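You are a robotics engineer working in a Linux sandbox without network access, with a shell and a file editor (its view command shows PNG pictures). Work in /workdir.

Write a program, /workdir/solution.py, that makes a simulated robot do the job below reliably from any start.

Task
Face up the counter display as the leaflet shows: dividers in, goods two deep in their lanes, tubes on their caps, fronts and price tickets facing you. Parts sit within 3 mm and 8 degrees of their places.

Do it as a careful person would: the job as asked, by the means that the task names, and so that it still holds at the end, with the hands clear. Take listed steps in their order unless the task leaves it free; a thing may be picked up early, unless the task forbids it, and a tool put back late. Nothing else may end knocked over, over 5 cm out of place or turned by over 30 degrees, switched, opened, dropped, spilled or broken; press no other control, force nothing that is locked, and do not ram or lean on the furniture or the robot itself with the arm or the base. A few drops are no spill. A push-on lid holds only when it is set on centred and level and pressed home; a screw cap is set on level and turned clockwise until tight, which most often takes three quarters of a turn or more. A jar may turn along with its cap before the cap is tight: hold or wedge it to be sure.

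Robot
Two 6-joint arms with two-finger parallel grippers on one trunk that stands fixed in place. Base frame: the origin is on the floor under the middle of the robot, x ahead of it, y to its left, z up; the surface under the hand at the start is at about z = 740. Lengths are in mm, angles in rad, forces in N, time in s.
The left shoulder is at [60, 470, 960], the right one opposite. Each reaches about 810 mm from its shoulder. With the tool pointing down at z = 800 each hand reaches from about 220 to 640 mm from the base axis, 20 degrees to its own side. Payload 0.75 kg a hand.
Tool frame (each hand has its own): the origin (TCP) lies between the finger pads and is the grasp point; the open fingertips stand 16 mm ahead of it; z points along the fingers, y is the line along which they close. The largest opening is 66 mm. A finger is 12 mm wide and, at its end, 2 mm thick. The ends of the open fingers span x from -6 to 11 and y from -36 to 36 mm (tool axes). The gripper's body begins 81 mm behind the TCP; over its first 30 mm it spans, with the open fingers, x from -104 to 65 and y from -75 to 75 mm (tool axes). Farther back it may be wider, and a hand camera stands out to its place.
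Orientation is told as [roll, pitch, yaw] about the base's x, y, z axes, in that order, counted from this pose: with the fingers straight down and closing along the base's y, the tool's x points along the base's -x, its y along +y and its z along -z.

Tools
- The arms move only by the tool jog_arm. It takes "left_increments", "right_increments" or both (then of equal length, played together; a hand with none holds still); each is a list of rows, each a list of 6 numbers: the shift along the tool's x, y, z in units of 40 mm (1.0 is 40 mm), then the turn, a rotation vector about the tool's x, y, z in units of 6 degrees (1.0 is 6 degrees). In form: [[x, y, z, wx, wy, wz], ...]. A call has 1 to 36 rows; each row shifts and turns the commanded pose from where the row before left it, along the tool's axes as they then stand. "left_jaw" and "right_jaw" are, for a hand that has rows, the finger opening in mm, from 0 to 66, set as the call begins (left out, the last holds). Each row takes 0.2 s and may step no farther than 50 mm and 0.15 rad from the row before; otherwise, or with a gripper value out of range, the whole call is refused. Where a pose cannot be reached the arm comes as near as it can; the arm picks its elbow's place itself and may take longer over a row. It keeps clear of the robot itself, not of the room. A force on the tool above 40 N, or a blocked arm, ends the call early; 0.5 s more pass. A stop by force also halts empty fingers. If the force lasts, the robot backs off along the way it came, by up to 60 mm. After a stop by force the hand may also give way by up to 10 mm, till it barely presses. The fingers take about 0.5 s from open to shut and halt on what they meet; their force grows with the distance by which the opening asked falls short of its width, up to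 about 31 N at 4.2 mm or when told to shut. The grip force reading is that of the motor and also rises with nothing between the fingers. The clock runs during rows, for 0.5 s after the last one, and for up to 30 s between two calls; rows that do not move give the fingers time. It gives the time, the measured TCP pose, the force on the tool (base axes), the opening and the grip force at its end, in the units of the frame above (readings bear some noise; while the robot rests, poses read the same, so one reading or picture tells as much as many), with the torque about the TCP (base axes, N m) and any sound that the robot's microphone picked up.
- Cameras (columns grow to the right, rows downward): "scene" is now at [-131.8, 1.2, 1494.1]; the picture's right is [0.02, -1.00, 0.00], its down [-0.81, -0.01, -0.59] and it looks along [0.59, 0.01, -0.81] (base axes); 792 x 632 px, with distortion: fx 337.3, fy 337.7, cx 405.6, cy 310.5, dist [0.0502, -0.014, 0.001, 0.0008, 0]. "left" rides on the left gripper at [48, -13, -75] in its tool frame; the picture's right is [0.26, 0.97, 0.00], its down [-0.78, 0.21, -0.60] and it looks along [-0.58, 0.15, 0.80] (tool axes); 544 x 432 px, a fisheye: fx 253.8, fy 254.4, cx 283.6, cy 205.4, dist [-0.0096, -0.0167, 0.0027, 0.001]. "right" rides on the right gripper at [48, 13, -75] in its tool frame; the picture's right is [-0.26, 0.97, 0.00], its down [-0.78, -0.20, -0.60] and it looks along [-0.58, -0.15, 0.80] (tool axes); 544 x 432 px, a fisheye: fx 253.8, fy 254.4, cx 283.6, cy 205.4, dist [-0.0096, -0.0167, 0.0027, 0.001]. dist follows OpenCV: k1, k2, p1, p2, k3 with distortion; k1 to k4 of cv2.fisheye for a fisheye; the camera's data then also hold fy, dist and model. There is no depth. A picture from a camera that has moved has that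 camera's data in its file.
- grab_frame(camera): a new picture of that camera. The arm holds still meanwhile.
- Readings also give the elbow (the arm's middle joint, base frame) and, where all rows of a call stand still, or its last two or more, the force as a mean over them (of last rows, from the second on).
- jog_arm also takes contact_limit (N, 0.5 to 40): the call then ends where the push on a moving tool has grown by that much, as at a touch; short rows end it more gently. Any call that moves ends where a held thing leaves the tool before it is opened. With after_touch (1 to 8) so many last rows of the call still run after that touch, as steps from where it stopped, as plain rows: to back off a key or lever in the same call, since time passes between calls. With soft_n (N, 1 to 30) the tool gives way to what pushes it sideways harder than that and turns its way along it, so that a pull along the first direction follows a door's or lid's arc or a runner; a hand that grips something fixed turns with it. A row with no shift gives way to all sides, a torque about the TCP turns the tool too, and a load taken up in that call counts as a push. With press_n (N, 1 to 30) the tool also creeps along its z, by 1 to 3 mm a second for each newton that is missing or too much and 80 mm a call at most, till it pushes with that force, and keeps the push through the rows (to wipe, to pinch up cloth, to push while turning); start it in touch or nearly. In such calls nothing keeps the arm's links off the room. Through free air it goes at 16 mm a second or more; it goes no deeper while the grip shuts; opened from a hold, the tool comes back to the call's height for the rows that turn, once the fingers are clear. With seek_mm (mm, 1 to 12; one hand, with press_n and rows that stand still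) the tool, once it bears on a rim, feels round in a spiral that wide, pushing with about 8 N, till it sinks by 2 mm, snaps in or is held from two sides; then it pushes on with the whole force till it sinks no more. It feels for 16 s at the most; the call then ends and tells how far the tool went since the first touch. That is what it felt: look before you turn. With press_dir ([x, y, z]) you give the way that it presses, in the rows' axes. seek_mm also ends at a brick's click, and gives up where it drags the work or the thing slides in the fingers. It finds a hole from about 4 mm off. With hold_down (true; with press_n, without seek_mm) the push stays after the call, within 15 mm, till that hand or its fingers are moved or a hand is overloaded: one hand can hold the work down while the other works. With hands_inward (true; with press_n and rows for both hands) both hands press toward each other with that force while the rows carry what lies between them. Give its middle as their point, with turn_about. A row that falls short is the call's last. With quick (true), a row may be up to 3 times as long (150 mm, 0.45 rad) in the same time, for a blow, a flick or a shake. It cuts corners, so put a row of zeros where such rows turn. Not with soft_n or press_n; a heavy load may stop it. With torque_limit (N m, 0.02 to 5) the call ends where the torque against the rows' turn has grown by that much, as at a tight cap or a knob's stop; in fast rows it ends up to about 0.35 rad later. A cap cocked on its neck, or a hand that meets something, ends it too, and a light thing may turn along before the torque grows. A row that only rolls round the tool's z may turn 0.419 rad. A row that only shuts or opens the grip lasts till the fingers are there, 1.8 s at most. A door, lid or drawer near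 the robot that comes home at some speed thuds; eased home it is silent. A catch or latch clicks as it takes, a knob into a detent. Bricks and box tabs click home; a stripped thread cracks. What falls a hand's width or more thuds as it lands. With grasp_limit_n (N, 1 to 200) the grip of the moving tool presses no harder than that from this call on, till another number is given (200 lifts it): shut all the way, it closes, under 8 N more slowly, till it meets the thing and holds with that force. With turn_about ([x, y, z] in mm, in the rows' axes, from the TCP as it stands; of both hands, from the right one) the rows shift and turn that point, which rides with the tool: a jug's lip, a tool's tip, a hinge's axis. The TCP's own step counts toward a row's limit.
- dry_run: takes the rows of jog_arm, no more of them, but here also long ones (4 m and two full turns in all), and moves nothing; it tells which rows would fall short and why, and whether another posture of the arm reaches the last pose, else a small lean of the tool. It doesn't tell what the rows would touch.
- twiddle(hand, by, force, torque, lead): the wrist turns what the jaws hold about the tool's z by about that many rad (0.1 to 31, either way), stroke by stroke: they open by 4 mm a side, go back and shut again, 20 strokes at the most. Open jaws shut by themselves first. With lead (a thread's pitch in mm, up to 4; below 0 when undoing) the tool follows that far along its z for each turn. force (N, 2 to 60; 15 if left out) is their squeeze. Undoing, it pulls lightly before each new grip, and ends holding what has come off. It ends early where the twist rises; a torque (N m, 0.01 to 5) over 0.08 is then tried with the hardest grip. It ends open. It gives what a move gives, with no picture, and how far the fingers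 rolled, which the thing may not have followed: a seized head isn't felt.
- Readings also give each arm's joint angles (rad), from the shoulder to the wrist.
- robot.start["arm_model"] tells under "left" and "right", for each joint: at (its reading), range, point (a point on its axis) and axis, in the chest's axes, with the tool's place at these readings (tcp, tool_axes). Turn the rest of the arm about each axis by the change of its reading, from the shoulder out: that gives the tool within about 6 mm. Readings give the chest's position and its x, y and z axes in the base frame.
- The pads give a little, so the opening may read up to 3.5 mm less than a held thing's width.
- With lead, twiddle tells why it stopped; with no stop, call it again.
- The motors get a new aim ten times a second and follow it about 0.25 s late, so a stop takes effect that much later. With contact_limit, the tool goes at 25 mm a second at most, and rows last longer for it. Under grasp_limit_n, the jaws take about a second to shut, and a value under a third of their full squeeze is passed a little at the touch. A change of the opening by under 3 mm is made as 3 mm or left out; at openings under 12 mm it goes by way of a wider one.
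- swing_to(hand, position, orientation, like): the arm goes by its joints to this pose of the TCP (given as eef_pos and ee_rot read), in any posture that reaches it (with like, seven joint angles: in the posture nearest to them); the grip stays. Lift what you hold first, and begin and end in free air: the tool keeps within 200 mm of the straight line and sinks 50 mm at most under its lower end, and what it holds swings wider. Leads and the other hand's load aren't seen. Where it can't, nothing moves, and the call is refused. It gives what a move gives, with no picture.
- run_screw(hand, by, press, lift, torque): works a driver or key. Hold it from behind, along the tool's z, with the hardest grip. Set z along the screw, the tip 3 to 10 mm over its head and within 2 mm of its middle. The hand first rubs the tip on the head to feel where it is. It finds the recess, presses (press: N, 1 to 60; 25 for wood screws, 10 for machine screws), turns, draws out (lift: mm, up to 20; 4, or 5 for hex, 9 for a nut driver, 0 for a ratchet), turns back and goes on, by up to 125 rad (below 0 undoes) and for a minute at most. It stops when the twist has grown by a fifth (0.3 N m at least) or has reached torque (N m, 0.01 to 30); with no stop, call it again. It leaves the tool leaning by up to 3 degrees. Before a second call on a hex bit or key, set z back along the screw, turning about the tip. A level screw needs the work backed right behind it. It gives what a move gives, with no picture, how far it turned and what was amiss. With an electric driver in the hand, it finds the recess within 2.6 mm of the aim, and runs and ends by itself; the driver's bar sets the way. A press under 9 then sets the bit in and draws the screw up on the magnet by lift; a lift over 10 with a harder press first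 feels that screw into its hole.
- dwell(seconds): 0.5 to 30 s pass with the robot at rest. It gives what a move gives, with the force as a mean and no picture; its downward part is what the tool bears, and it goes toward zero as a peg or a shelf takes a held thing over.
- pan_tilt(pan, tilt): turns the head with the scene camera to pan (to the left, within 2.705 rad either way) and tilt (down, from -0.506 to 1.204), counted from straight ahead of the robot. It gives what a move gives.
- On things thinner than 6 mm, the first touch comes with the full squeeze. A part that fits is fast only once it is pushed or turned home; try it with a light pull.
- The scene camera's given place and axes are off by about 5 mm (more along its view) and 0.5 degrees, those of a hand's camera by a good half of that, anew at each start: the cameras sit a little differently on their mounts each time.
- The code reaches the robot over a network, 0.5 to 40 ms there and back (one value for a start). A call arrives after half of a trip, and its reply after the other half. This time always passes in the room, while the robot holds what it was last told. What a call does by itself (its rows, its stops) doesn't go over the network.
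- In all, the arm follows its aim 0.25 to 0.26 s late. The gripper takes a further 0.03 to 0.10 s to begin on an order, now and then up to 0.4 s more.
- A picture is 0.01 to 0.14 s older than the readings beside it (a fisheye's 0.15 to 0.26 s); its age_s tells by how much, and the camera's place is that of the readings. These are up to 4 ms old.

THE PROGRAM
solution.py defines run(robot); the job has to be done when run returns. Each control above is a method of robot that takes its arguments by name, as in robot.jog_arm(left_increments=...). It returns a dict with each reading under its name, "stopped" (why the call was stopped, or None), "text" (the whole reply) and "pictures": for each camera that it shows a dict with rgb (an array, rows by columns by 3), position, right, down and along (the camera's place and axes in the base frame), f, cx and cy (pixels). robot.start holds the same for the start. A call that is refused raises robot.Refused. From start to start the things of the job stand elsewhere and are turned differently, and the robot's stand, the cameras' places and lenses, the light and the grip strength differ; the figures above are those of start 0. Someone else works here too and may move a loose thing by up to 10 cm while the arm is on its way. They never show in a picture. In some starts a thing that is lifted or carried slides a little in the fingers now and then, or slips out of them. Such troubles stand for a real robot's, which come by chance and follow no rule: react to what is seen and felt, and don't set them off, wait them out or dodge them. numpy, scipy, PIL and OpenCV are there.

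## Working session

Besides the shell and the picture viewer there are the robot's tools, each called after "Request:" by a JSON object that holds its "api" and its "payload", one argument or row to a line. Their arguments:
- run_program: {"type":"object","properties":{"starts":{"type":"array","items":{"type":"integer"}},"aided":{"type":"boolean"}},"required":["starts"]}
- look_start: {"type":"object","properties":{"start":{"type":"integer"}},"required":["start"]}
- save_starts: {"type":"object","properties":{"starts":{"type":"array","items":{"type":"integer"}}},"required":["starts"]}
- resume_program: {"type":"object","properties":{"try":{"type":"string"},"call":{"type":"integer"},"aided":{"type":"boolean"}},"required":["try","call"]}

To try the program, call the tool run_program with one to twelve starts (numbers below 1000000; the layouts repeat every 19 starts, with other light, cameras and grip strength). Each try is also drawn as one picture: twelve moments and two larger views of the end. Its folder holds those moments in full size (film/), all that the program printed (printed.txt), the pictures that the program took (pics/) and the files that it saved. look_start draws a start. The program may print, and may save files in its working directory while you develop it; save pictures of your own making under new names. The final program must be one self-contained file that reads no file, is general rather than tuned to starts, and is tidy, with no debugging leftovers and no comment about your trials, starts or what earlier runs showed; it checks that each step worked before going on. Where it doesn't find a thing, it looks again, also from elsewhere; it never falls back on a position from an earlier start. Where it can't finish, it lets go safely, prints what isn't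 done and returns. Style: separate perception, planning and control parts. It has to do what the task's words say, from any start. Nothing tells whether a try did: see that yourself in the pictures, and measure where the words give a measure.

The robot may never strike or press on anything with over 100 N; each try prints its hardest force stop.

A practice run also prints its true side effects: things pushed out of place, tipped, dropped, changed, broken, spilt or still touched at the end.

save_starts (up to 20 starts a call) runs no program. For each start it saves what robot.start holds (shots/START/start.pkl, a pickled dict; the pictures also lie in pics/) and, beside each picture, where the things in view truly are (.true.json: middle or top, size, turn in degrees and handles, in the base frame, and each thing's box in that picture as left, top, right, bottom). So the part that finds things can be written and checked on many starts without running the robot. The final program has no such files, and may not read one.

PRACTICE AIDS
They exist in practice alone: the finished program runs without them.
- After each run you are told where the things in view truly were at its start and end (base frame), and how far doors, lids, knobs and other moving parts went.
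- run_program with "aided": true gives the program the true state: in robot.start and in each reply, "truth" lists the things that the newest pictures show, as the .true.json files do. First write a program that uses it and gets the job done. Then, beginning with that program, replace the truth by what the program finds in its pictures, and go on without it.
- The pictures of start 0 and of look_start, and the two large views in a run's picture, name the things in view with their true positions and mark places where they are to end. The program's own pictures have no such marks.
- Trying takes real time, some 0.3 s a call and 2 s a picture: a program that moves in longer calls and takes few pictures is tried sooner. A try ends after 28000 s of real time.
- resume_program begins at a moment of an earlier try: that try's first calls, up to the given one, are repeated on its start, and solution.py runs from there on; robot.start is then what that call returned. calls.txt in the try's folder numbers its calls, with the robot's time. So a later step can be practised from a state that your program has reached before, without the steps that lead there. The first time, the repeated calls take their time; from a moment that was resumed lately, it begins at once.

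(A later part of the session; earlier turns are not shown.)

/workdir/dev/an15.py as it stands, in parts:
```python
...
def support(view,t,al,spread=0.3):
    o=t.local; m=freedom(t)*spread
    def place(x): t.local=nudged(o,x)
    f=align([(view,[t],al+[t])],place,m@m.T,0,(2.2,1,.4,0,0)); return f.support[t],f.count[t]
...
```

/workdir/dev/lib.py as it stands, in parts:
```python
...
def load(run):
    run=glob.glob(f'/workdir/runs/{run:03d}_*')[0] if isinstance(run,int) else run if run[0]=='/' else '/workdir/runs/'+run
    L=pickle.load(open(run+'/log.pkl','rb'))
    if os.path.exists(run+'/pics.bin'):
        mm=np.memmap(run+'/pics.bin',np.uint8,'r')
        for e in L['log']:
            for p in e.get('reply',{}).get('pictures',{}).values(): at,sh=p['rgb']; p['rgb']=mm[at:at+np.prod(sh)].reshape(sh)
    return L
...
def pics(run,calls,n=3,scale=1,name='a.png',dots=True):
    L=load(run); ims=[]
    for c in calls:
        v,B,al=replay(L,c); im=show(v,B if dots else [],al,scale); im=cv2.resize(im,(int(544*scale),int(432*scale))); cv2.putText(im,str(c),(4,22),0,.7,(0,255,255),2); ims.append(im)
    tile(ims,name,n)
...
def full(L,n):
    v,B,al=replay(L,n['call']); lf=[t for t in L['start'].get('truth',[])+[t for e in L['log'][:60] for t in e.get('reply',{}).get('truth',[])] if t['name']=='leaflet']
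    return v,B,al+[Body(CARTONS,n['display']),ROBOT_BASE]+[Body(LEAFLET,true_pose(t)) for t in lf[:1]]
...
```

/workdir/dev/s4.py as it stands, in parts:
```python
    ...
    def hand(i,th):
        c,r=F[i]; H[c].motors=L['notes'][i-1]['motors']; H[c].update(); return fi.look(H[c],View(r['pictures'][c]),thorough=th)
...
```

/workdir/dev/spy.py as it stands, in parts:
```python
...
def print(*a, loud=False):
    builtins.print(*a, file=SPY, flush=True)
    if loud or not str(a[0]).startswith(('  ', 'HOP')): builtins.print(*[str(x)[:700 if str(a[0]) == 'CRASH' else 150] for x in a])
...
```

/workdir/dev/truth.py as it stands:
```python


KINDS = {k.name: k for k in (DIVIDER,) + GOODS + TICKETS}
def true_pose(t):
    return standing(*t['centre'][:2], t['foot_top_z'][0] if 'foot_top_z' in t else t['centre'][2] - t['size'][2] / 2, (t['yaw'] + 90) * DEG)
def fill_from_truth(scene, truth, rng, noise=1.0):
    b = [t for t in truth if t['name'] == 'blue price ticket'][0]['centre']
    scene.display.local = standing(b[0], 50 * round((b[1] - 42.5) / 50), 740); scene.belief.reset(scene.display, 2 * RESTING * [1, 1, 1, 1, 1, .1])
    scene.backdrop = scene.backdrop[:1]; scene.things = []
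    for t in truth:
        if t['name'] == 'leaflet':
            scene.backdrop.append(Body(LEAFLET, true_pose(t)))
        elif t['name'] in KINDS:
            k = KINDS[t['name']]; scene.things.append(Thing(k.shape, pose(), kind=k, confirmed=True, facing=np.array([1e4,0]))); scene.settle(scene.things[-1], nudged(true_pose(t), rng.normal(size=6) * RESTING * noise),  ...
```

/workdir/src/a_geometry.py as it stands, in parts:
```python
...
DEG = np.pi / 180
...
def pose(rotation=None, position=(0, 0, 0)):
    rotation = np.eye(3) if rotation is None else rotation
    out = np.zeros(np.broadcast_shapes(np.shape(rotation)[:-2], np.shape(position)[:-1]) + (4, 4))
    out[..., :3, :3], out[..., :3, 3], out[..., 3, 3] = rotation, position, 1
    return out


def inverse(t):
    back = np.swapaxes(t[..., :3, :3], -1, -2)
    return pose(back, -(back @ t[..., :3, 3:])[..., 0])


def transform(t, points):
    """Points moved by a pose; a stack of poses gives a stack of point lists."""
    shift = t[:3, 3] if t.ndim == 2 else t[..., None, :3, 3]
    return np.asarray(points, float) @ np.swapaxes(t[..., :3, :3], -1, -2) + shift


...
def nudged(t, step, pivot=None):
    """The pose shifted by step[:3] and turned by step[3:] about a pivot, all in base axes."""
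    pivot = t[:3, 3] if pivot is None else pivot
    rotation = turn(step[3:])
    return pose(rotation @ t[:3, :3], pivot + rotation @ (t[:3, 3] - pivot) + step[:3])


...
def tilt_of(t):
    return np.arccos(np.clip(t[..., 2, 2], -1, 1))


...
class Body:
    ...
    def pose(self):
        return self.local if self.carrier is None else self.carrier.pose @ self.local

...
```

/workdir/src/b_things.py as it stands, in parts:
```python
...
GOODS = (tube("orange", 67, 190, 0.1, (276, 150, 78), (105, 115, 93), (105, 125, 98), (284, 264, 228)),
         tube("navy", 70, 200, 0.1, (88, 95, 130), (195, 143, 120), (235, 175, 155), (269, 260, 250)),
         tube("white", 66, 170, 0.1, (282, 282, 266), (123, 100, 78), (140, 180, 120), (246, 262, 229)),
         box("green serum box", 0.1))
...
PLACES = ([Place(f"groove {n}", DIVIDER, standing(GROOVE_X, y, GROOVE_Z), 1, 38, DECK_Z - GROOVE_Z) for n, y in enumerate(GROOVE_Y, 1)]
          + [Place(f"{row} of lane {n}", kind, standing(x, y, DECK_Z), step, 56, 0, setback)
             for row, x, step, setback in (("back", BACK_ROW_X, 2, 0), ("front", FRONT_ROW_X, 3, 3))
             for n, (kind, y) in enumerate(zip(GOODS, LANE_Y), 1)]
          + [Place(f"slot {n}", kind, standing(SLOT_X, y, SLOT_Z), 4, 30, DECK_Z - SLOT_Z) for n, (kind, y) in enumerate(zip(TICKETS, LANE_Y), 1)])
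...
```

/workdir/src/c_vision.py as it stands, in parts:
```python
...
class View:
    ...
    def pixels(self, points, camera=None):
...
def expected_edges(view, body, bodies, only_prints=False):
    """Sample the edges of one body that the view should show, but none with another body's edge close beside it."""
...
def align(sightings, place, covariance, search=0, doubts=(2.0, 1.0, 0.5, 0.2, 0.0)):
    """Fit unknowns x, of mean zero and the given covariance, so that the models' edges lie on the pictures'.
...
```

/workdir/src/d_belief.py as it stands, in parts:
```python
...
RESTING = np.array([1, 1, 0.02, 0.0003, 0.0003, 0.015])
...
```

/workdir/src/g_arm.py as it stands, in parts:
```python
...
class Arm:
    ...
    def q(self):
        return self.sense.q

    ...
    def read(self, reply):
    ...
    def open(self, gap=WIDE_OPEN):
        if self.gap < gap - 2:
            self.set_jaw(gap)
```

View /workdir/v/a.png

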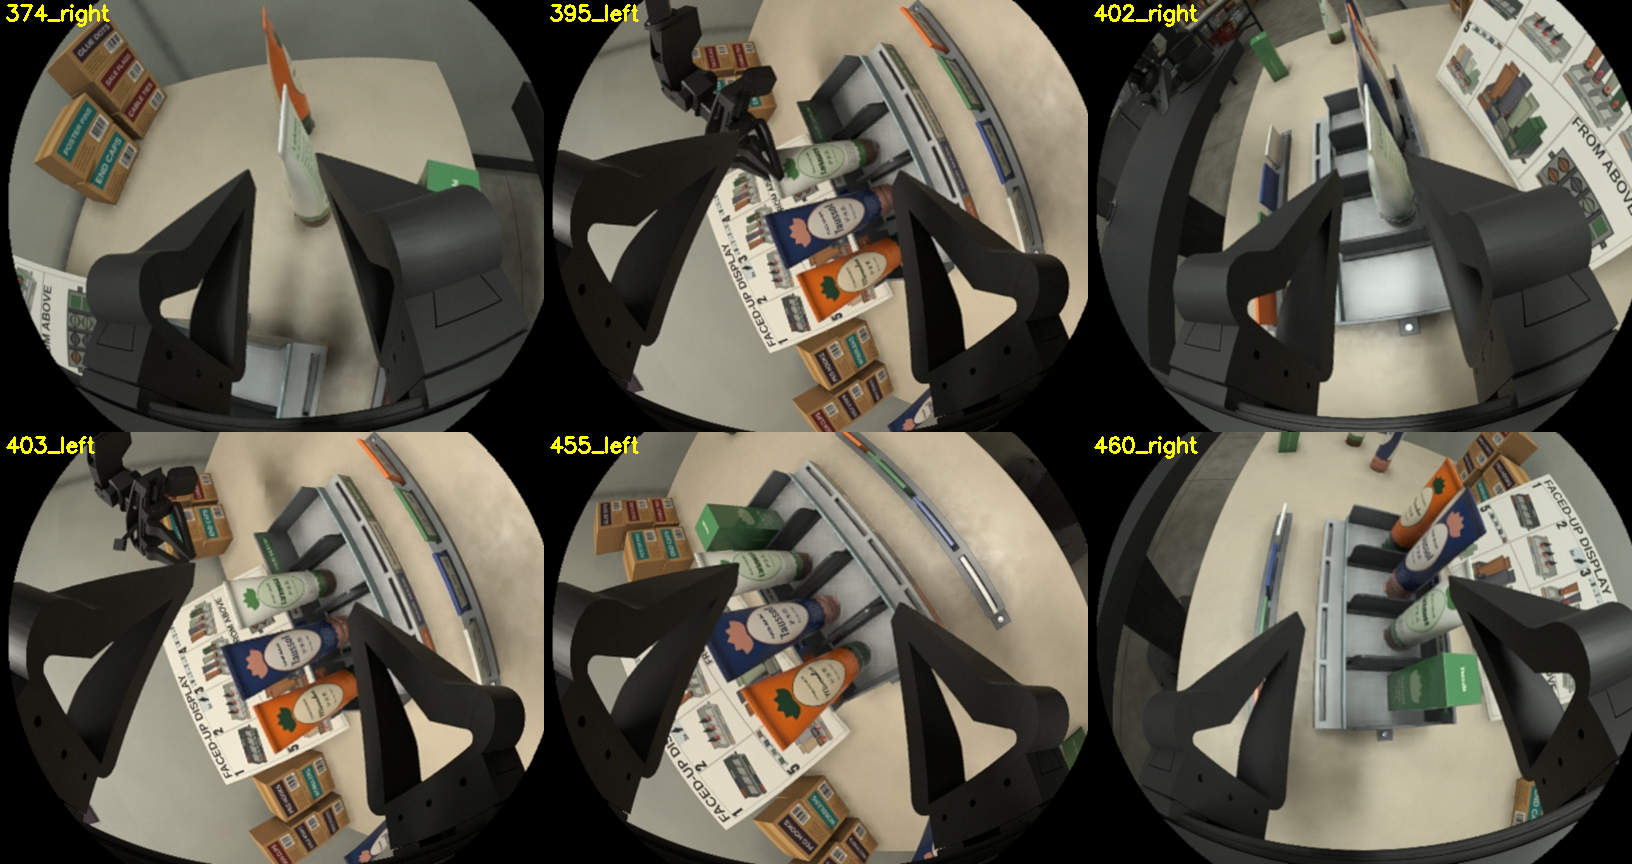

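```bash
cd /workdir && cat > dev/an41.py <<'E'
import sys; exec(open('/workdir/dev/lib.py').read())
runs=[r for r in sorted(glob.glob('/workdir/runs/02[2479]_*')) if os.path.exists(r+'/pics.bin') and 'CHECK step 4' in open(r+'/spy.txt').read()]
runs=runs[int(sys.argv[1])::2]; out=[]
for run in runs:
    L=load(run); b=[t for t in L['start']['truth'] if t['name']=='blue price ticket'][0]['centre']; org=np.array([b[0],50*round((b[1]-42.5)/50),740])
    last={}
    for n in L['notes']:
        if n['kind']!='pic' or n['hand']=='scene': continue
        h=n['hand']
        if h in last and np.linalg.norm(last[h]-n['camera'][:3,3])<20: continue
        v,B,al=full(L,n); D=B[0]; truth=L['log'][n['call']-1]['reply']['truth']; items=[]
        for p in PLACES:
            for t in B[1:]:
                if t.shape is p.kind.shape and np.linalg.norm((inverse(D.pose)@t.pose)[:3,3]-p.local[:3,3])<4.5 and tilt_of(t.pose)<.01 and len(expected_edges(v,t,al).points)>=25 and np.linalg.norm(t.centre-v.pose[:3,3])<480: items.append((p,t))
        if not any(p.kind in GOODS for p,t in items) or len(expected_edges(v,D,al).points)<60: continue
        last[h]=n['camera'][:3,3]
        c0=v.pose; hand=[a for a in al if np.allclose(a.pose,n['tool'])][0]; m=inverse(c0)@hand.pose; o=[t.local for p,t in items]
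        def pl(x):
            v.pose=nudged(c0,x[:6]); hand.local=v.pose@m
            for (p,t),a,s in zip(items,o,x[6:].reshape(-1,6)): t.local=nudged(a,s)
        sd=np.concatenate([[2,2,2,.006,.006,.006]]+[RESTING*(3 if p.kind in GOODS else .7) for p,t in items])
        f=align([(v,[D]+[t for p,t in items],al)],pl,np.diag(sd**2),0,(1,.5,.2,0,0))
        for i,(p,t) in enumerate(items):
            if p.kind not in GOODS: continue
            tr=[q for q in truth if q['name']==p.kind.name and np.linalg.norm(q['centre']-org-transform(p.local,p.kind.shape.centre))<8 and q['tilt']<1]
            if not tr: continue
            yaw=(tr[0]['yaw']+90)*DEG; true=(tr[0]['centre']-org+1.4*p.kind.round*np.array([np.cos(yaw),np.sin(yaw),0])-p.local[:3,3])[:2]
            rel=lambda P:(inverse(D.pose)@P)[:2,3]-p.local[:2,3]
            out.append(dict(run=os.path.basename(run),call=n['call'],hand=h,place=p.name,true=true,est=rel(t.pose),kf=rel(o[i]),cov=f.covariance[6+6*i:8+6*i,6+6*i:8+6*i],eye=transform(inverse(D.pose@p.local),c0[:3,3]),sup=f.support[t],cnt=f.count[t],dsup=f.support[D],dcnt=f.count[D],px=v.pixels(t.pose[:3,3]),gap=n['gap']))
    pickle.dump(out,open('/tmp/an41_%s.pkl'%sys.argv[1],'wb')); print(run,len(out),flush=True)
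E
export OMP_NUM_THREADS=1 OPENBLAS_NUM_THREADS=1; (python dev/an41.py 0 > /tmp/a0.txt 2>&1 &); (python dev/an41.py 1 > /tmp/a1.txt 2>&1 &) ; sleep 240; cat /tmp/a0.txt /tmp/a1.txt; ls runs/02*/pics.bin | wc -l
```

```text
/workdir/runs/024_start54 381
/workdir/runs/024_start56 665
/workdir/runs/024_start59 969
/workdir/runs/024_start55 278
/workdir/runs/024_start58 596
/workdir/runs/024_start60 932
35
```

```bash
cd /workdir && cat > dev/an42.py <<'E'
import pickle,numpy as np,collections
np.set_printoptions(precision=2,suppress=True)
R=sum((pickle.load(open('/tmp/an41_%d.pkl'%i,'rb')) for i in (0,1)),[])
# keep only records in which the thing is at its final truth
fin={}
for r in R: fin[r['run'],r['place']]=r['true']
R=[r for r in R if np.abs(r['true']-fin[r['run'],r['place']]).max()<.1 and r['gap']>0]
print(len(R),len(fin))
for r in R:
    r['e']=r['est']-r['true']; e=r['eye']-[0,0,60]; r['far']=np.linalg.norm(e); r['az']=np.degrees(np.arctan2(-e[1],-e[0])); r['el']=np.degrees(np.arcsin(e[2]/r['far'])); r['sd']=np.sqrt(np.trace(r['cov']))
def table(key,edges,sel=lambda r:r['sup']>.45):
    print(key)
    for lo,hi in zip(edges,edges[1:]):
        e=np.array([r['e'] for r in R if lo<=r[key]<hi and sel(r)])
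        if len(e)>5: print('  %6.2f %6.2f n %4d mean %s sd %s q95 %.2f'%(lo,hi,len(e),e.mean(0),e.std(0),np.percentile(np.linalg.norm(e,axis=1),95)))
table('far',[0,150,200,250,300,350,400,500]); table('sd',[0,.5,.6,.7,.8,1,1.3,1.6,3]); 
good=lambda r:r['sup']>.45 and r['sd']<1
table('az',[-180,-100,-60,-35,-12,12,35,60,100,180],good); table('el',[0,20,30,40,50,60,70,90],good); table('sup',[0,.45,.55,.65,.75,.85,1],lambda r:r['sd']<1); table('dsup',[0,.5,.6,.7,.8,1],good); table('dcnt',[0,150,250,350,500,2000],good)
for p in sorted({r['place'] for r in R}):
    e=np.array([r['e'] for r in R if r['place']==p and good(r)]); print(p,len(e),e.mean(0),e.std(0))
E
sleep 420; cat /tmp/a0.txt /tmp/a1.txt | wc -l; python dev/an42.py
```

```text
19
6013 152
far
    0.00 150.00 n  298 mean [-0.01 -0.26] sd [0.65 0.54] q95 1.52
  150.00 200.00 n 1065 mean [-0.19 -0.09] sd [0.63 0.55] q95 1.53
  200.00 250.00 n 1147 mean [-0.23 -0.04] sd [0.77 0.62] q95 1.70
  250.00 300.00 n 1148 mean [-0.16 -0.01] sd [0.66 0.64] q95 1.68
  300.00 350.00 n 1073 mean [-0.2  -0.01] sd [0.74 0.67] q95 1.82
  350.00 400.00 n  635 mean [-0.07 -0.05] sd [0.65 0.69] q95 1.71
  400.00 500.00 n  505 mean [ 0.02 -0.01] sd [0.75 0.66] q95 1.73
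sd
    0.00   0.50 n  237 mean [-0.2  -0.32] sd [0.44 0.44] q95 1.22
    0.50   0.60 n  452 mean [-0.16 -0.1 ] sd [0.48 0.49] q95 1.25
    0.60   0.70 n  589 mean [-0.11  0.  ] sd [0.53 0.49] q95 1.39
    0.70   0.80 n  442 mean [-0.16 -0.06] sd [0.62 0.6 ] q95 1.63
    0.80   1.00 n  957 mean [-0.12 -0.07] sd [0.58 0.59] q95 1.49
    1.00   1.30 n 1084 mean [-0.17 -0.02] sd [0.69 0.62] q95 1.67
    1.30   1.60 n  622 mean [-0.23  0.02] sd [0.84 0.72] q95 1.95
    1.60   3.00 n 1415 mean [-0.13 -0.04] sd [0.88 0.74] q95 1.97
az
  -180.00 -100.00 n   28 mean [0.19 0.05] sd [0.5  0.58] q95 1.26
  -100.00 -60.00 n  156 mean [ 0.04 -0.17] sd [0.68 0.49] q95 1.44
  -60.00 -35.00 n  313 mean [-0.22 -0.24] sd [0.51 0.62] q95 1.61
  -35.00 -12.00 n  568 mean [-0.13 -0.31] sd [0.51 0.51] q95 1.38
  -12.00  12.00 n  560 mean [-0.11 -0.11] sd [0.49 0.43] q95 1.15
   12.00  35.00 n  617 mean [-0.14  0.08] sd [0.55 0.44] q95 1.28
   35.00  60.00 n  289 mean [-0.35  0.27] sd [0.51 0.58] q95 1.52
   60.00 100.00 n  115 mean [-0.12  0.07] sd [0.75 0.76] q95 1.88
  100.00 180.00 n   31 mean [ 0.5  -0.56] sd [0.44 0.36] q95 1.39
el
    0.00  20.00 n   22 mean [-0.56 -0.29] sd [0.72 0.7 ] q95 1.98
   20.00  30.00 n  132 mean [ 0.03 -0.17] sd [0.85 0.54] q95 1.90
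   30.00  40.00 n  571 mean [-0.08 -0.13] sd [0.48 0.57] q95 1.36
   40.00  50.00 n 1039 mean [-0.25 -0.04] sd [0.5  0.56] q95 1.45
   50.00  60.00 n  498 mean [-0.18 -0.06] sd [0.53 0.51] q95 1.31
   60.00  70.00 n  208 mean [ 0.05 -0.14] sd [0.59 0.5 ] q95 1.46
   70.00  90.00 n  207 mean [ 0.06 -0.09] sd [0.54 0.52] q95 1.22
sup
    0.00   0.45 n   31 mean [-0.08 -0.14] sd [0.65 0.78] q95 2.04
    0.45   0.55 n   72 mean [-0.03 -0.24] sd [0.52 0.56] q95 1.49
    0.55   0.65 n  301 mean [-0.05 -0.01] sd [0.63 0.59] q95 1.57
    0.65   0.75 n  624 mean [-0.16 -0.09] sd [0.56 0.57] q95 1.48
    0.75   0.85 n 1004 mean [-0.19 -0.07] sd [0.54 0.54] q95 1.38
    0.85   1.00 n  669 mean [-0.1 -0.1] sd [0.5 0.5] q95 1.34
dsup
    0.50   0.60 n   33 mean [-0.29 -0.28] sd [0.43 0.4 ] q95 1.07
    0.60   0.70 n  180 mean [-0.17 -0.11] sd [0.44 0.56] q95 1.38
    0.70   0.80 n  667 mean [-0.17 -0.12] sd [0.55 0.58] q95 1.47
    0.80   1.00 n 1795 mean [-0.13 -0.06] sd [0.56 0.54] q95 1.41
dcnt
    0.00 150.00 n   38 mean [-0.18  0.07] sd [0.5  0.53] q95 1.18
  150.00 250.00 n  174 mean [-0.08 -0.02] sd [0.54 0.52] q95 1.25
  250.00 350.00 n  721 mean [-0.08 -0.14] sd [0.61 0.53] q95 1.45
  350.00 500.00 n  989 mean [-0.19 -0.07] sd [0.53 0.58] q95 1.46
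  500.00 2000.00 n  755 mean [-0.14 -0.06] sd [0.52 0.52] q95 1.36
back of lane 1 156 [-0.17 -0.15] [0.51 0.54]
back of lane 2 364 [-0.41  0.02] [0.53 0.66]
back of lane 3 368 [-0.02 -0.16] [0.46 0.51]
back of lane 4 268 [ 0.16 -0.02] [0.47 0.57]
front of lane 1 312 [-0.3  -0.16] [0.52 0.5 ]
front of lane 2 412 [-0.22 -0.16] [0.68 0.55]
front of lane 3 464 [-0.22 -0.07] [0.47 0.53]
front of lane 4 333 [0.14 0.03] [0.43 0.45]
```

```bash
cd /workdir; cmp solution.py old/solution_034_clean.py && echo same; cat src/*.py | cmp - solution.py && echo srcsame; wc -l src/*.py; ls runs 2>/dev/null | tail -5; ls
```

```text
same
srcsame
   276 src/a_geometry.py
   141 src/b_models.py
   335 src/b_things.py
   274 src/c_vision.py
   114 src/c_watch.py
   263 src/d_belief.py
   215 src/d_finder.py
   101 src/e_paths.py
   402 src/f_plans.py
   210 src/g_arm.py
   137 src/h_rig.py
   271 src/i_carry.py
   121 src/j_job.py
  2860 total
035_start95
035_start96
035_start97
035_start98
035_start99
dev
old
pics
runs
shots
solution.py
src
start0
v
```

```bash
cd /workdir; cat src/j_job.py
```

```text
# ======================================================================
# The job
# ======================================================================

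STEPS = sorted({place.step for place in PLACES})
MOST_HOPS = 70
TOLERANCES = (1.6, 1.75, 1.9, 1.9, 2.0, 2.2, 2.7)


class Job:
    """The leaflet's steps, one after another.

    astray lists the things that have to be set into their places anew, and attempts each place as often as it was
    filled. drifts tells, by place, arm and width of the grip, how far goods ended from where they were aimed.
    """

    def __init__(self, robot):
        self.rig = Rig(robot)
        self.scene, self.planner = self.rig.scene, self.rig.planner
        self.astray, self.attempts, self.drifts, self.hops = [], [], defaultdict(list), 0

    def empty_places(self, step):
        return [place for place in PLACES if place.step <= step and all(thing.place is not place for thing in self.scene.things)]

    def open_jobs(self, step):
        """Pairs of a thing and a place, for the earliest step with empty places."""
        empty = self.empty_places(step)
        return [(thing, place) for place in empty if place.step == empty[0].step for thing in self.scene.things
                if thing.kind is place.kind and thing.place is None and not (thing.missing or thing.has_fallen)]

    def next_hop(self, step):
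        for thing in self.scene.things:
            hop = thing.has_fallen and self.planner.stand_up(thing)
            if hop:
                return hop
        while self.astray:
            thing = self.astray[0]
            hop = thing.place and self.planner.next_hop([(thing, thing.place)])
            if thing.place and thing.kind in TICKETS and not hop:
                hop = self.planner.nudge(thing)
            if not hop or hop.thing is thing:
                self.astray.pop(0)
            if hop:
                return hop
        jobs = self.open_jobs(step)
        return self.planner.next_hop(jobs) if jobs else None

    def judge(self, thing, lenient=False):
        """Mark a placed thing that sits badly: less strictly the more often its place has been filled, and at last not at all."""
        attempts = self.attempts.count(thing.place)
        tolerance = TOLERANCES[-1 if lenient else min(attempts, len(TOLERANCES) - 1)]
        if thing not in self.astray and attempts <= len(TOLERANCES) and not self.scene.sits_well(thing, tolerance):
            self.astray.append(thing)

    def carry_out(self, hop):
        """Make a hop, allowing for how goods drifted when set there like that before, and judge how the thing sits."""
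        thing, drifts = hop.thing, self.drifts[hop.place, hop.source.arm, round(hop.grasp.width)]
        drift = sum(drifts, np.zeros(3)) / (len(drifts) + 0.7)
        self.hops += 1
        try:
            Carry(self.rig, hop, drift).run()
        except Trouble as trouble:
            print(f"Trying anew, for {trouble}.")
        if thing.has_fallen:
            self.planner.shunned.append(hop.target)
        if thing.place:
            self.judge(thing)
            self.attempts.append(thing.place)
            if thing.kind in GOODS and thing.place is hop.place:
                drifts.append(np.clip(self.scene.offset(thing)[:3, 3] + drift, -3, 3) * [1, 1, 0])

    def fill(self, step):
        """Carry things until the places of a step are filled, or no way is found."""
        while self.hops < MOST_HOPS:
            self.rig.find_all()
            hop = self.next_hop(step)
            if hop is None:
                break
            self.carry_out(hop)

    def check(self, step):
        """Look at the display from two sides; tells whether all that belongs there by now sits well."""
        placed = [thing for thing in self.scene.things if thing.place]
        middle = transform(self.scene.display.pose, (140, 0, 60))
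        looks = [self.rig.inspect(middle, 300, azimuth) for azimuth in (-0.7, 0.7)]
        for thing in placed:
            if max((seen[thing] for seen in looks if thing in seen), default=1) < BARELY_SEEN and thing.place.step == step:
                thing.doubt()
            if thing.place:
                self.judge(thing, lenient=thing.place.step < step)
        return not self.astray and not self.empty_places(step)

    def work(self):
        self.rig.survey()
        for step in STEPS:
            for _ in range(3):
                self.fill(step)
                if self.check(step):
                    break
                for thing in self.scene.things:
                    thing.looks = 0
            if self.empty_places(step):
                return

    def report(self):
        faults = [f"{place.name} has no {place.kind.name}" for place in self.empty_places(STEPS[-1])]
        faults += [f"the {thing.kind.name} in {thing.place.name} is out of line"
                   for thing in self.scene.things if thing.place and not self.scene.sits_well(thing)]
        print("Not done: " + "; ".join(faults) + "." if faults else "The display is faced up.")


def run(robot):
    job = Job(robot)
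    for part in (job.work, job.rig.park):
        try:
            part()
        except Trouble as trouble:
            print(f"Giving up, for {trouble}.")
    job.report()
```

```bash
cd /workdir; cat src/h_rig.py src/d_belief.py
```

```text
# ======================================================================
# Control: travelling and looking
# ======================================================================

PARK = np.array([-0.6, -0.6, 1.9, 0.0, 1.5, 0.0])
HEAD_POSES = ((0.0, 0.9), (0.25, 0.8), (-0.25, 0.8), (0.0, 1.05))
SEARCH_POINTS = ((290, 120), (290, -120), (110, 300), (110, -300), (-60, 150), (-60, -150), (330, 350), (330, -350),
                 (20, 480), (20, -480), (160, 0))


class Rig:
    """Both arms and all cameras: takes the arms through free air and keeps the scene up to date."""

    def __init__(self, robot):
        self.robot, self.rng = robot, np.random.default_rng(0)
        self.scene = Scene()
        self.finder, self.planner = Finder(self.scene), Planner(self.scene, self.rng)
        self.arms = {sense.name: Arm(robot, sense) for sense in self.scene.hands}
        self.head = None
        self.search_points = itertools.cycle(SEARCH_POINTS)
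        for hand, arm in self.arms.items():
            arm.sense.find_mount(robot.start["pictures"][hand], arm.reading)

    def other(self, arm):
        return next(other for other in self.arms.values() if other is not arm)

    def mover(self, arm, but=()):
        held = [thing for thing in self.scene.things if thing.carrier is arm.sense.body]
        load = (held[0].kind.cloud, held[0].local) if held else ()
        return Mover(arm.model, self.scene.bodies(but=[*held, *but]) + self.other(arm).sense.bodies(), arm.gap, *load)

    def route(self, arm, goal):
        """A free way to a posture; it passes above all things if both its ends are that high."""
        mover = self.mover(arm)
        high = replace(mover, bodies=mover.bodies + [Body(ANY_THING, self.scene.table.pose)])
        for option in ([high] if high.clearance(np.array([arm.q, goal])).min() > 15 else []) + [mover]:
            route = option.route(arm.q, goal, self.rng)
            if route is not None:
                return route
        raise Trouble(f"the {arm.hand} arm finds no free way")

    def go(self, arm, q):
        """Travel to a posture, with the other arm out of the way."""
        self.park(self.other(arm))
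        self.travel(arm, q)

    def post_watcher(self, arm, thing, visit):
        """Send the other hand to where it can watch a visit; gives its sense, or None if there is no such place."""
        other = self.other(arm)
        q = self.planner.lookout(other.sense, arm.sense, thing, visit)
        if q is not None:
            with suppress(Trouble):
                self.travel(other, q)
                other.open()
                return other.sense
            self.park(other)
        return None

    def park(self, *arms):
        for arm in arms or self.arms.values():
            if np.abs(arm.q - PARK).max() > 0.15:
                self.travel(arm, PARK)

    def travel(self, arm, q):
        for _ in range(3):
            with suppress(FellShort):
                return arm.travel(self.route(arm, q))
        raise Trouble(f"the {arm.hand} arm does not get there")

    def withdraw(self, arm):
        """Draw a hand back or up from among the things, along the roomiest straight line."""
        back = -arm.pose[:3, 2]
        tools = [shifted(arm.pose, length * unit(way)) for length in (90, 45) for way in (back, 2 * back + UP, back + 2 * UP, UP)]
        tool = self.mover(arm).roomiest(arm.q, tools)
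        if tool is not None:
            with suppress(Trouble):
                arm.slide(tool)

    def picture(self, camera):
        return View(self.robot.grab_frame(camera=camera)["pictures"][camera])

    def look(self, sense, **options):
        """Learn from a new picture; gives for each body that should show how well it does."""
        arms = [body for hand in self.scene.hands if hand is not sense for body in hand.bodies()]
        return self.finder.look(sense, self.picture(sense.name), arms, **options)

    def inspect(self, point, distance=280.0, azimuth=None, suspect=None):
        """Look at a point from above all things, with the hand that gets there most easily."""
        for arm in sorted(self.arms.values(), key=lambda arm: np.linalg.norm(arm.pose[:2, 3] - point[:2])):
            q = self.planner.vantage(arm.sense, point, distance, azimuth)
            if q is not None:
                with suppress(Trouble):
                    self.go(arm, q)
                    arm.open()
                    return self.look(arm.sense, suspect=suspect, thorough=True)
        return {}

    def survey(self):
        """Find the display, let each hand learn its errors there, and take stock of the table."""
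        self.park()
        for pan, tilt in HEAD_POSES:
            self.robot.pan_tilt(pan=pan, tilt=tilt)
            view = self.picture("scene")
            self.head = HeadSense(view, self.scene.belief)
            if self.finder.find_display(self.head, view):
                break
        else:
            raise Trouble("the display is not to be seen")
        for arm in self.arms.values():
            q = self.planner.vantage(arm.sense, transform(self.scene.display.pose, (100, 0, 30)), 330)
            if q is not None:
                self.go(arm, q)
                self.look(arm.sense)
        self.finder.look(self.head, view, thorough=True)
        self.head.learns = False

    def find_all(self):
        """Look from one place after another until every thing is found, and which way it faces is clear."""
        for _ in range(len(STOCK) * LOOKS_AROUND):
            unsure = [thing for thing in self.scene.things if thing.place is None and not is_sure(thing)
                      and thing.looks < LOOKS_AROUND + (thing.missing or is_doubtful(thing)) * len(SEARCH_POINTS)]
            if not unsure:
                break
            thing = min(unsure, key=lambda thing: (
                thing.missing, min(np.linalg.norm(thing.centre - arm.pose[:3, 3]) for arm in self.arms.values())))
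            count, thing.looks = thing.looks, thing.looks + 1
            if count < LOOKS_AROUND and not thing.missing:
                self.inspect(thing.centre, 280, yaw_of(thing.pose) + np.pi * count if 0 < count < 3 else None, thing)
            elif count == 0:
                self.park()
                self.look(self.head, thorough=True)
            elif count < LOOKS_AROUND and thing.pose[2, 3] > 0:
                self.inspect(thing.centre, 330, (count - 2) * 1.2)
            else:
                self.inspect(transform(self.scene.display.pose, (*next(self.search_points), 60)), 330)


# ======================================================================
# Perception: what is where
# ======================================================================

RESTING = np.array([1, 1, 0.02, 0.0003, 0.0003, 0.015])
SLOTTED = np.array([0.2, 0.5, 0.6, 0.015, 0.025, 0.004])
FREE = np.array([1, 1, 1, 0.015, 0.015, 0.015])
PINCHED = np.array([1, 0.25, 1, 0.004, 0.02, 0.004])
BARELY_SEEN, FAIRLY_SEEN, WELL_SEEN, PLAINLY_SEEN = 0.28, 0.38, 0.5, 0.7
MOST_ASKEW, TURN_PER_MM = 6 * DEG, 2.3 * DEG
PICTURE_NOISE = np.array([0.12, 0.12, 0.12, 0.001, 0.001, 0.001])


def freedom(thing):
    """The ways in which a thing may have moved a little: on its foot or side, in a slot, or between the fingers."""
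    if thing.carrier is None:
        rocks = thing.has_fallen or thing.place and thing.place.depth
        return np.diag(SLOTTED if thing.kind in TICKETS else FREE if rocks else RESTING)
    lever = np.cross(np.eye(3), thing.local[:3, 3]).T
    return np.block([[np.eye(3), lever], [np.zeros((3, 3)), np.eye(3)]]) * PINCHED


class Belief:
    """A Kalman filter over all that is uncertain. Each owner keeps its own mean and is nudged from here."""

    def __init__(self):
        self.rows, self.covariance = {}, np.zeros((0, 0))

    def reset(self, owner, spread):
        if owner not in self.rows:
            self.rows[owner] = len(self.covariance) + np.arange(len(spread))
            self.covariance = np.pad(self.covariance, (0, len(spread)))
        self.loosen(owner, spread, np.zeros(len(spread)))

    def loosen(self, owner, spread, keep=None):
        """Add doubt, given as standard deviations or as a matrix whose columns are ways to move."""
        rows = self.rows[owner]
        if keep is not None:
            self.covariance[rows] *= keep[:, None]
            self.covariance[:, rows] *= keep
        modes = np.diag(spread) if spread.ndim == 1 else spread
        self.covariance[np.ix_(rows, rows)] += modes @ modes.T

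    def project(self, slopes):
        """The map from the state to the owners' pose errors, and their covariance as one picture sees them."""
        projection = np.zeros((6 * len(slopes), len(self.covariance)))
        for index, (owner, slope) in enumerate(slopes.items()):
            projection[6 * index:6 * index + 6, self.rows[owner]] = slope
        return projection, projection @ self.covariance @ projection.T + np.diag(np.tile(PICTURE_NOISE ** 2, len(slopes)))

    def absorb(self, projection, before, fit):
        gain = np.linalg.solve(before, projection @ self.covariance).T
        self.covariance -= gain @ (before - fit.covariance) @ gain.T
        self.covariance = (self.covariance + self.covariance.T) / 2
        step = gain @ fit.x
        for owner, rows in self.rows.items():
            owner.nudge(step[rows])


class HandSense:
    """Where a hand and its camera truly are: the motors' readings plus errors learned from pictures.

    The errors are the joints' zeros, their bending under load, a shift and turn of the tool, a shift and
    tilt of the shoulder, and a passing part that is forgotten as the arm moves.
    """
    DOUBT = np.r_[0.012, 0.012, 0.018, 0.04, 0.03, 0.05, 0.001, 0.005, 0.006, 0.006, [1.0] * 3, [0.004] * 3,
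                  [2.5] * 3, [0.002] * 2, 0.0015, 0.0015, 0.002, 0.003, 0.003, 0.003]
    range, learns = 430.0, True

    def __init__(self, hand, belief):
        self.name, self.model, self.belief = hand, Kinematics(hand), belief
        self.errors, self.payload = np.zeros(len(self.DOUBT)), 0.0
        self.motors = self.last_seen = np.zeros(6)
        self.body = Body(hand_shape(WIDE_OPEN), pose())
        self.mount = pose()
        belief.reset(self, self.DOUBT)

    def effects(self, q):
        """How each error shows in the joint angles."""
        tool, slope, none = self.model.tool(q), self.model.jacobian(q), np.zeros((3, 3))
        tilts = np.vstack([np.cross(np.eye(3)[:2], tool[:3, 3] - self.model.shoulder).T, np.eye(3)[:, :2]])
        twists = np.c_[np.block([[tool[:3, :3], none], [none, tool[:3, :3]]]), np.eye(6)[:, :3], tilts]
        weighted = slope.T * [1, 1, 1, 4e4, 4e4, 4e4]
        return np.c_[np.eye(6), np.diag(self.model.torques(q, self.payload))[:, 1:5],
                     np.linalg.solve(weighted @ slope + 30 * np.eye(6), weighted @ twists), np.eye(6)]

    def motors_for(self, q):
        """The readings at which the arm truly has a posture."""
        return q - self.effects(q) @ self.errors

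    def update(self):
        self.q = self.motors
        for _ in range(2):
            self.q = self.motors + self.q - self.motors_for(self.q)
        self.body.local = self.model.tool(self.q)

    def nudge(self, step):
        self.errors += step
        self.update()

    def age(self):
        """Forget the passing errors as far as the arm has moved since its last picture."""
        keep = np.ones(len(self.DOUBT))
        keep[-6:] = 0.97 * np.exp(-np.linalg.norm(self.motors - self.last_seen) / 0.6)
        self.belief.loosen(self, self.DOUBT * np.sqrt(1.00002 - keep ** 2), keep)
        self.last_seen = self.motors
        self.nudge(self.errors * (keep - 1))

    def slope(self):
        return self.model.jacobian(self.q) @ self.effects(self.q)

    def bodies(self, q=None):
        """The arm and its fingers as they are, or as they would be in a posture."""
        if q is None:
            return [self.model.body(self.q), self.body]
        return [self.model.body(q), Body(self.body.shape, self.model.tool(q))]

    def find_mount(self, picture, reading):
        """Place the camera on the hand by the open fingers in its picture."""
        view, fingers = View(picture), Body(hand_shape(WIDE_OPEN), pose())
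        view.gain = np.full(3, 190 / np.percentile(view.rgb, 85))
        told = inverse(reading) @ view.pose

        def place(x):
            view.pose = nudged(told, x)
        align([(view, [fingers], [fingers])], place, np.diag(np.repeat([2.0, 0.003], 3) ** 2), 0, (2, 1.5, 1, 0.5, 0.2, 0))
        self.mount = view.pose


class HeadSense:
    """Where the scene camera truly is. Once it no longer learns, its pictures only tell whether things are still there."""
    name, mount, range, learns = "scene", pose(), np.inf, True

    def __init__(self, view, belief):
        self.body = Body(Shape([block((-1, 1), (-1, 1), (-9, -8), BLACK, False)]), view.pose)
        self.nudge = self.body.nudge
        belief.reset(self, np.repeat([5.0, 0.009], 3))

    def age(self):
        pass

    @staticmethod
    def slope():
        return np.eye(6)


class Scene:
    """The display, the things and the rest of the table as the pictures have shown them."""

    def __init__(self):
        self.belief = Belief()
        self.hands = [HandSense(hand, self.belief) for hand in SIDES]
        self.display = Body(DISPLAY, standing(380, 0, TABLE_Z))
        self.table = Body(TABLE, pose(), self.display)
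        self.backdrop = [Body(CARTONS, pose(), self.display)]
        self.things = [Thing(kind.shape, pose(), kind=kind, missing=True) for kind in STOCK]

    def bodies(self, but=()):
        """All that has to be kept clear of."""
        return [body for body in [self.display, self.table] + self.backdrop + self.things if body not in but]

    def present(self, but=()):
        """All that pictures should show."""
        return self.bodies([*but] + [thing for thing in self.things if thing.missing]) + [ROBOT_BASE]

    def where(self, place):
        return self.display.pose @ place.local

    def offset(self, thing):
        """The pose of a placed thing, counted from its place."""
        return inverse(self.where(thing.place)) @ thing.pose

    def lean(self, thing):
        """How far the middle of a placed thing is behind that of its place."""
        return (transform(self.offset(thing), thing.shape.centre) - thing.shape.centre)[0]

    def sits_well(self, thing, tolerance=3.0):
        """Whether a placed thing is within so many mm of its place and as nearly square. A groove holds a divider in line."""
        off = self.offset(thing)
        turn = abs(wrap(yaw_of(off), thing.kind.period))
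        if thing.kind in GOODS:
            return tilt_of(off) < MOST_ASKEW and max(np.linalg.norm(off[:2, 3]), turn / TURN_PER_MM) < tolerance
        return max(turn, tilt_of(off)) < MOST_ASKEW and off[2, 3] < 2.5 and (thing.kind is DIVIDER or abs(self.lean(thing)) < tolerance)

    def settle(self, body, at, spread):
        """Believe a body to be at a pose, within so many mm, whatever was believed before."""
        body.local = at
        self.belief.reset(body, spread * (freedom(body) if isinstance(body, Thing) else RESTING * [1, 1, 1, 1, 1, 0.15]))

    def take(self, thing, sense, grasp, twist):
        """Believe a thing to be in a hand: shifted to the fingers' middle and, unless it is round, lying flat on them."""
        thing.hand_over(sense.body)
        local = thing.local @ standing(0, 0, 0, twist)
        pinch = transform(local, grasp.pose[:3, 3])
        swivel = np.zeros(3) if thing.kind.round else np.cross(local[:3, :3] @ grasp.pose[:3, 1], (0, 1, 0))
        thing.local = nudged(local, np.r_[0, -pinch[1], 0, swivel], pinch)
        thing.place, thing.votes, thing.looks, sense.payload = None, None, 0, thing.kind.mass
        self.belief.reset(thing, 1.5 * freedom(thing))

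    def leave(self, thing, sense, at, place):
        """Believe a thing to have left a hand and to rest at a pose."""
        thing.carrier, thing.place, sense.payload = None, place, 0.0
        self.settle(thing, at, 2)

    def fit(self, sense, view, tracked, bodies, search):
        """Align a picture with the models; the scene itself stays as it is."""
        senses = [sense] + [hand for hand in self.hands if hand is not sense and any(b.carrier is hand.body for b in tracked)]
        movers = [each.body for each in senses] + tracked
        origins = [body.local for body in movers]
        projection, covariance = self.belief.project({each: each.slope() for each in senses} | {body: np.eye(6) for body in tracked})

        def place(x):
            for body, origin, step in zip(movers, origins, x.reshape(-1, 6)):
                body.local = nudged(origin, step)
            view.pose = sense.body.pose @ sense.mount
        fit = align([(view, tracked, bodies)], place, covariance, search, (1, 0.6, 0.3, 0.15, 0, 0) if search else (2.2, 1, 0.4, 0, 0))
        place(0 * fit.x)
        return projection, covariance, fit

    def is_near_grooves(self, thing):
        """Whether a thing is a divider in or low over the deck, where its edges and the grooves' look alike."""
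        foot = transform(inverse(self.display.pose), thing.pose[:3, 3])
        return thing.kind is DIVIDER and foot[2] > 10 and DISPLAY.hull.distance(foot) < 30

    def can_track(self, body, sense, view):
        """A held tube is too near its hand's camera, and a divider near the grooves must not be seen edge-on."""
        if body is not self.display and self.is_near_grooves(body):
            return abs(transform(inverse(body.pose), view.pose[:3, 3])[1]) > 60
        return body.carrier is not sense.body or not body.kind.round

    def observe(self, sense, view, others=()):
        """Learn from a picture. Gives for each body that should show clearly how well it does."""
        sense.age()
        view.pose = sense.body.pose @ sense.mount
        bodies = self.present() + [sense.body, *others]
        balance(view, bodies)
        near = [b for b in [self.display] + [thing for thing in self.things if sense.learns or thing.is_loose]
                if b in bodies and np.linalg.norm(b.centre - view.pose[:3, 3]) < sense.range + b.shape.radius]
        tracked = [b for b in near if self.can_track(b, sense, view) and len(expected_edges(view, b, bodies).points) >= 10]
        for body in tracked:
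            if body is not self.display:
                self.belief.loosen(body, 0.15 * freedom(body))
        seen = {}
        while tracked:
            tries = [self.fit(sense, view, tracked, bodies, 0)]
            if overall(tries[0][2]) < 0.6:
                tries.append(self.fit(sense, view, tracked, bodies, 40))
            projection, covariance, fit = max(tries, key=lambda result: overall(result[2]))
            seen.update({b: fit.support[b] for b in tracked if fit.count[b] >= 20})
            if not sense.learns:
                break
            if min(fit.support.values()) >= FAIRLY_SEEN:
                self.belief.absorb(projection, covariance, fit)
                break
            tracked = [b for b in tracked if fit.support[b] >= FAIRLY_SEEN]
        view.pose = sense.body.pose @ sense.mount
        return seen


def overall(fit):
    return sum(fit.support[b] * n for b, n in fit.count.items()) / max(sum(fit.count.values()), 1)
```

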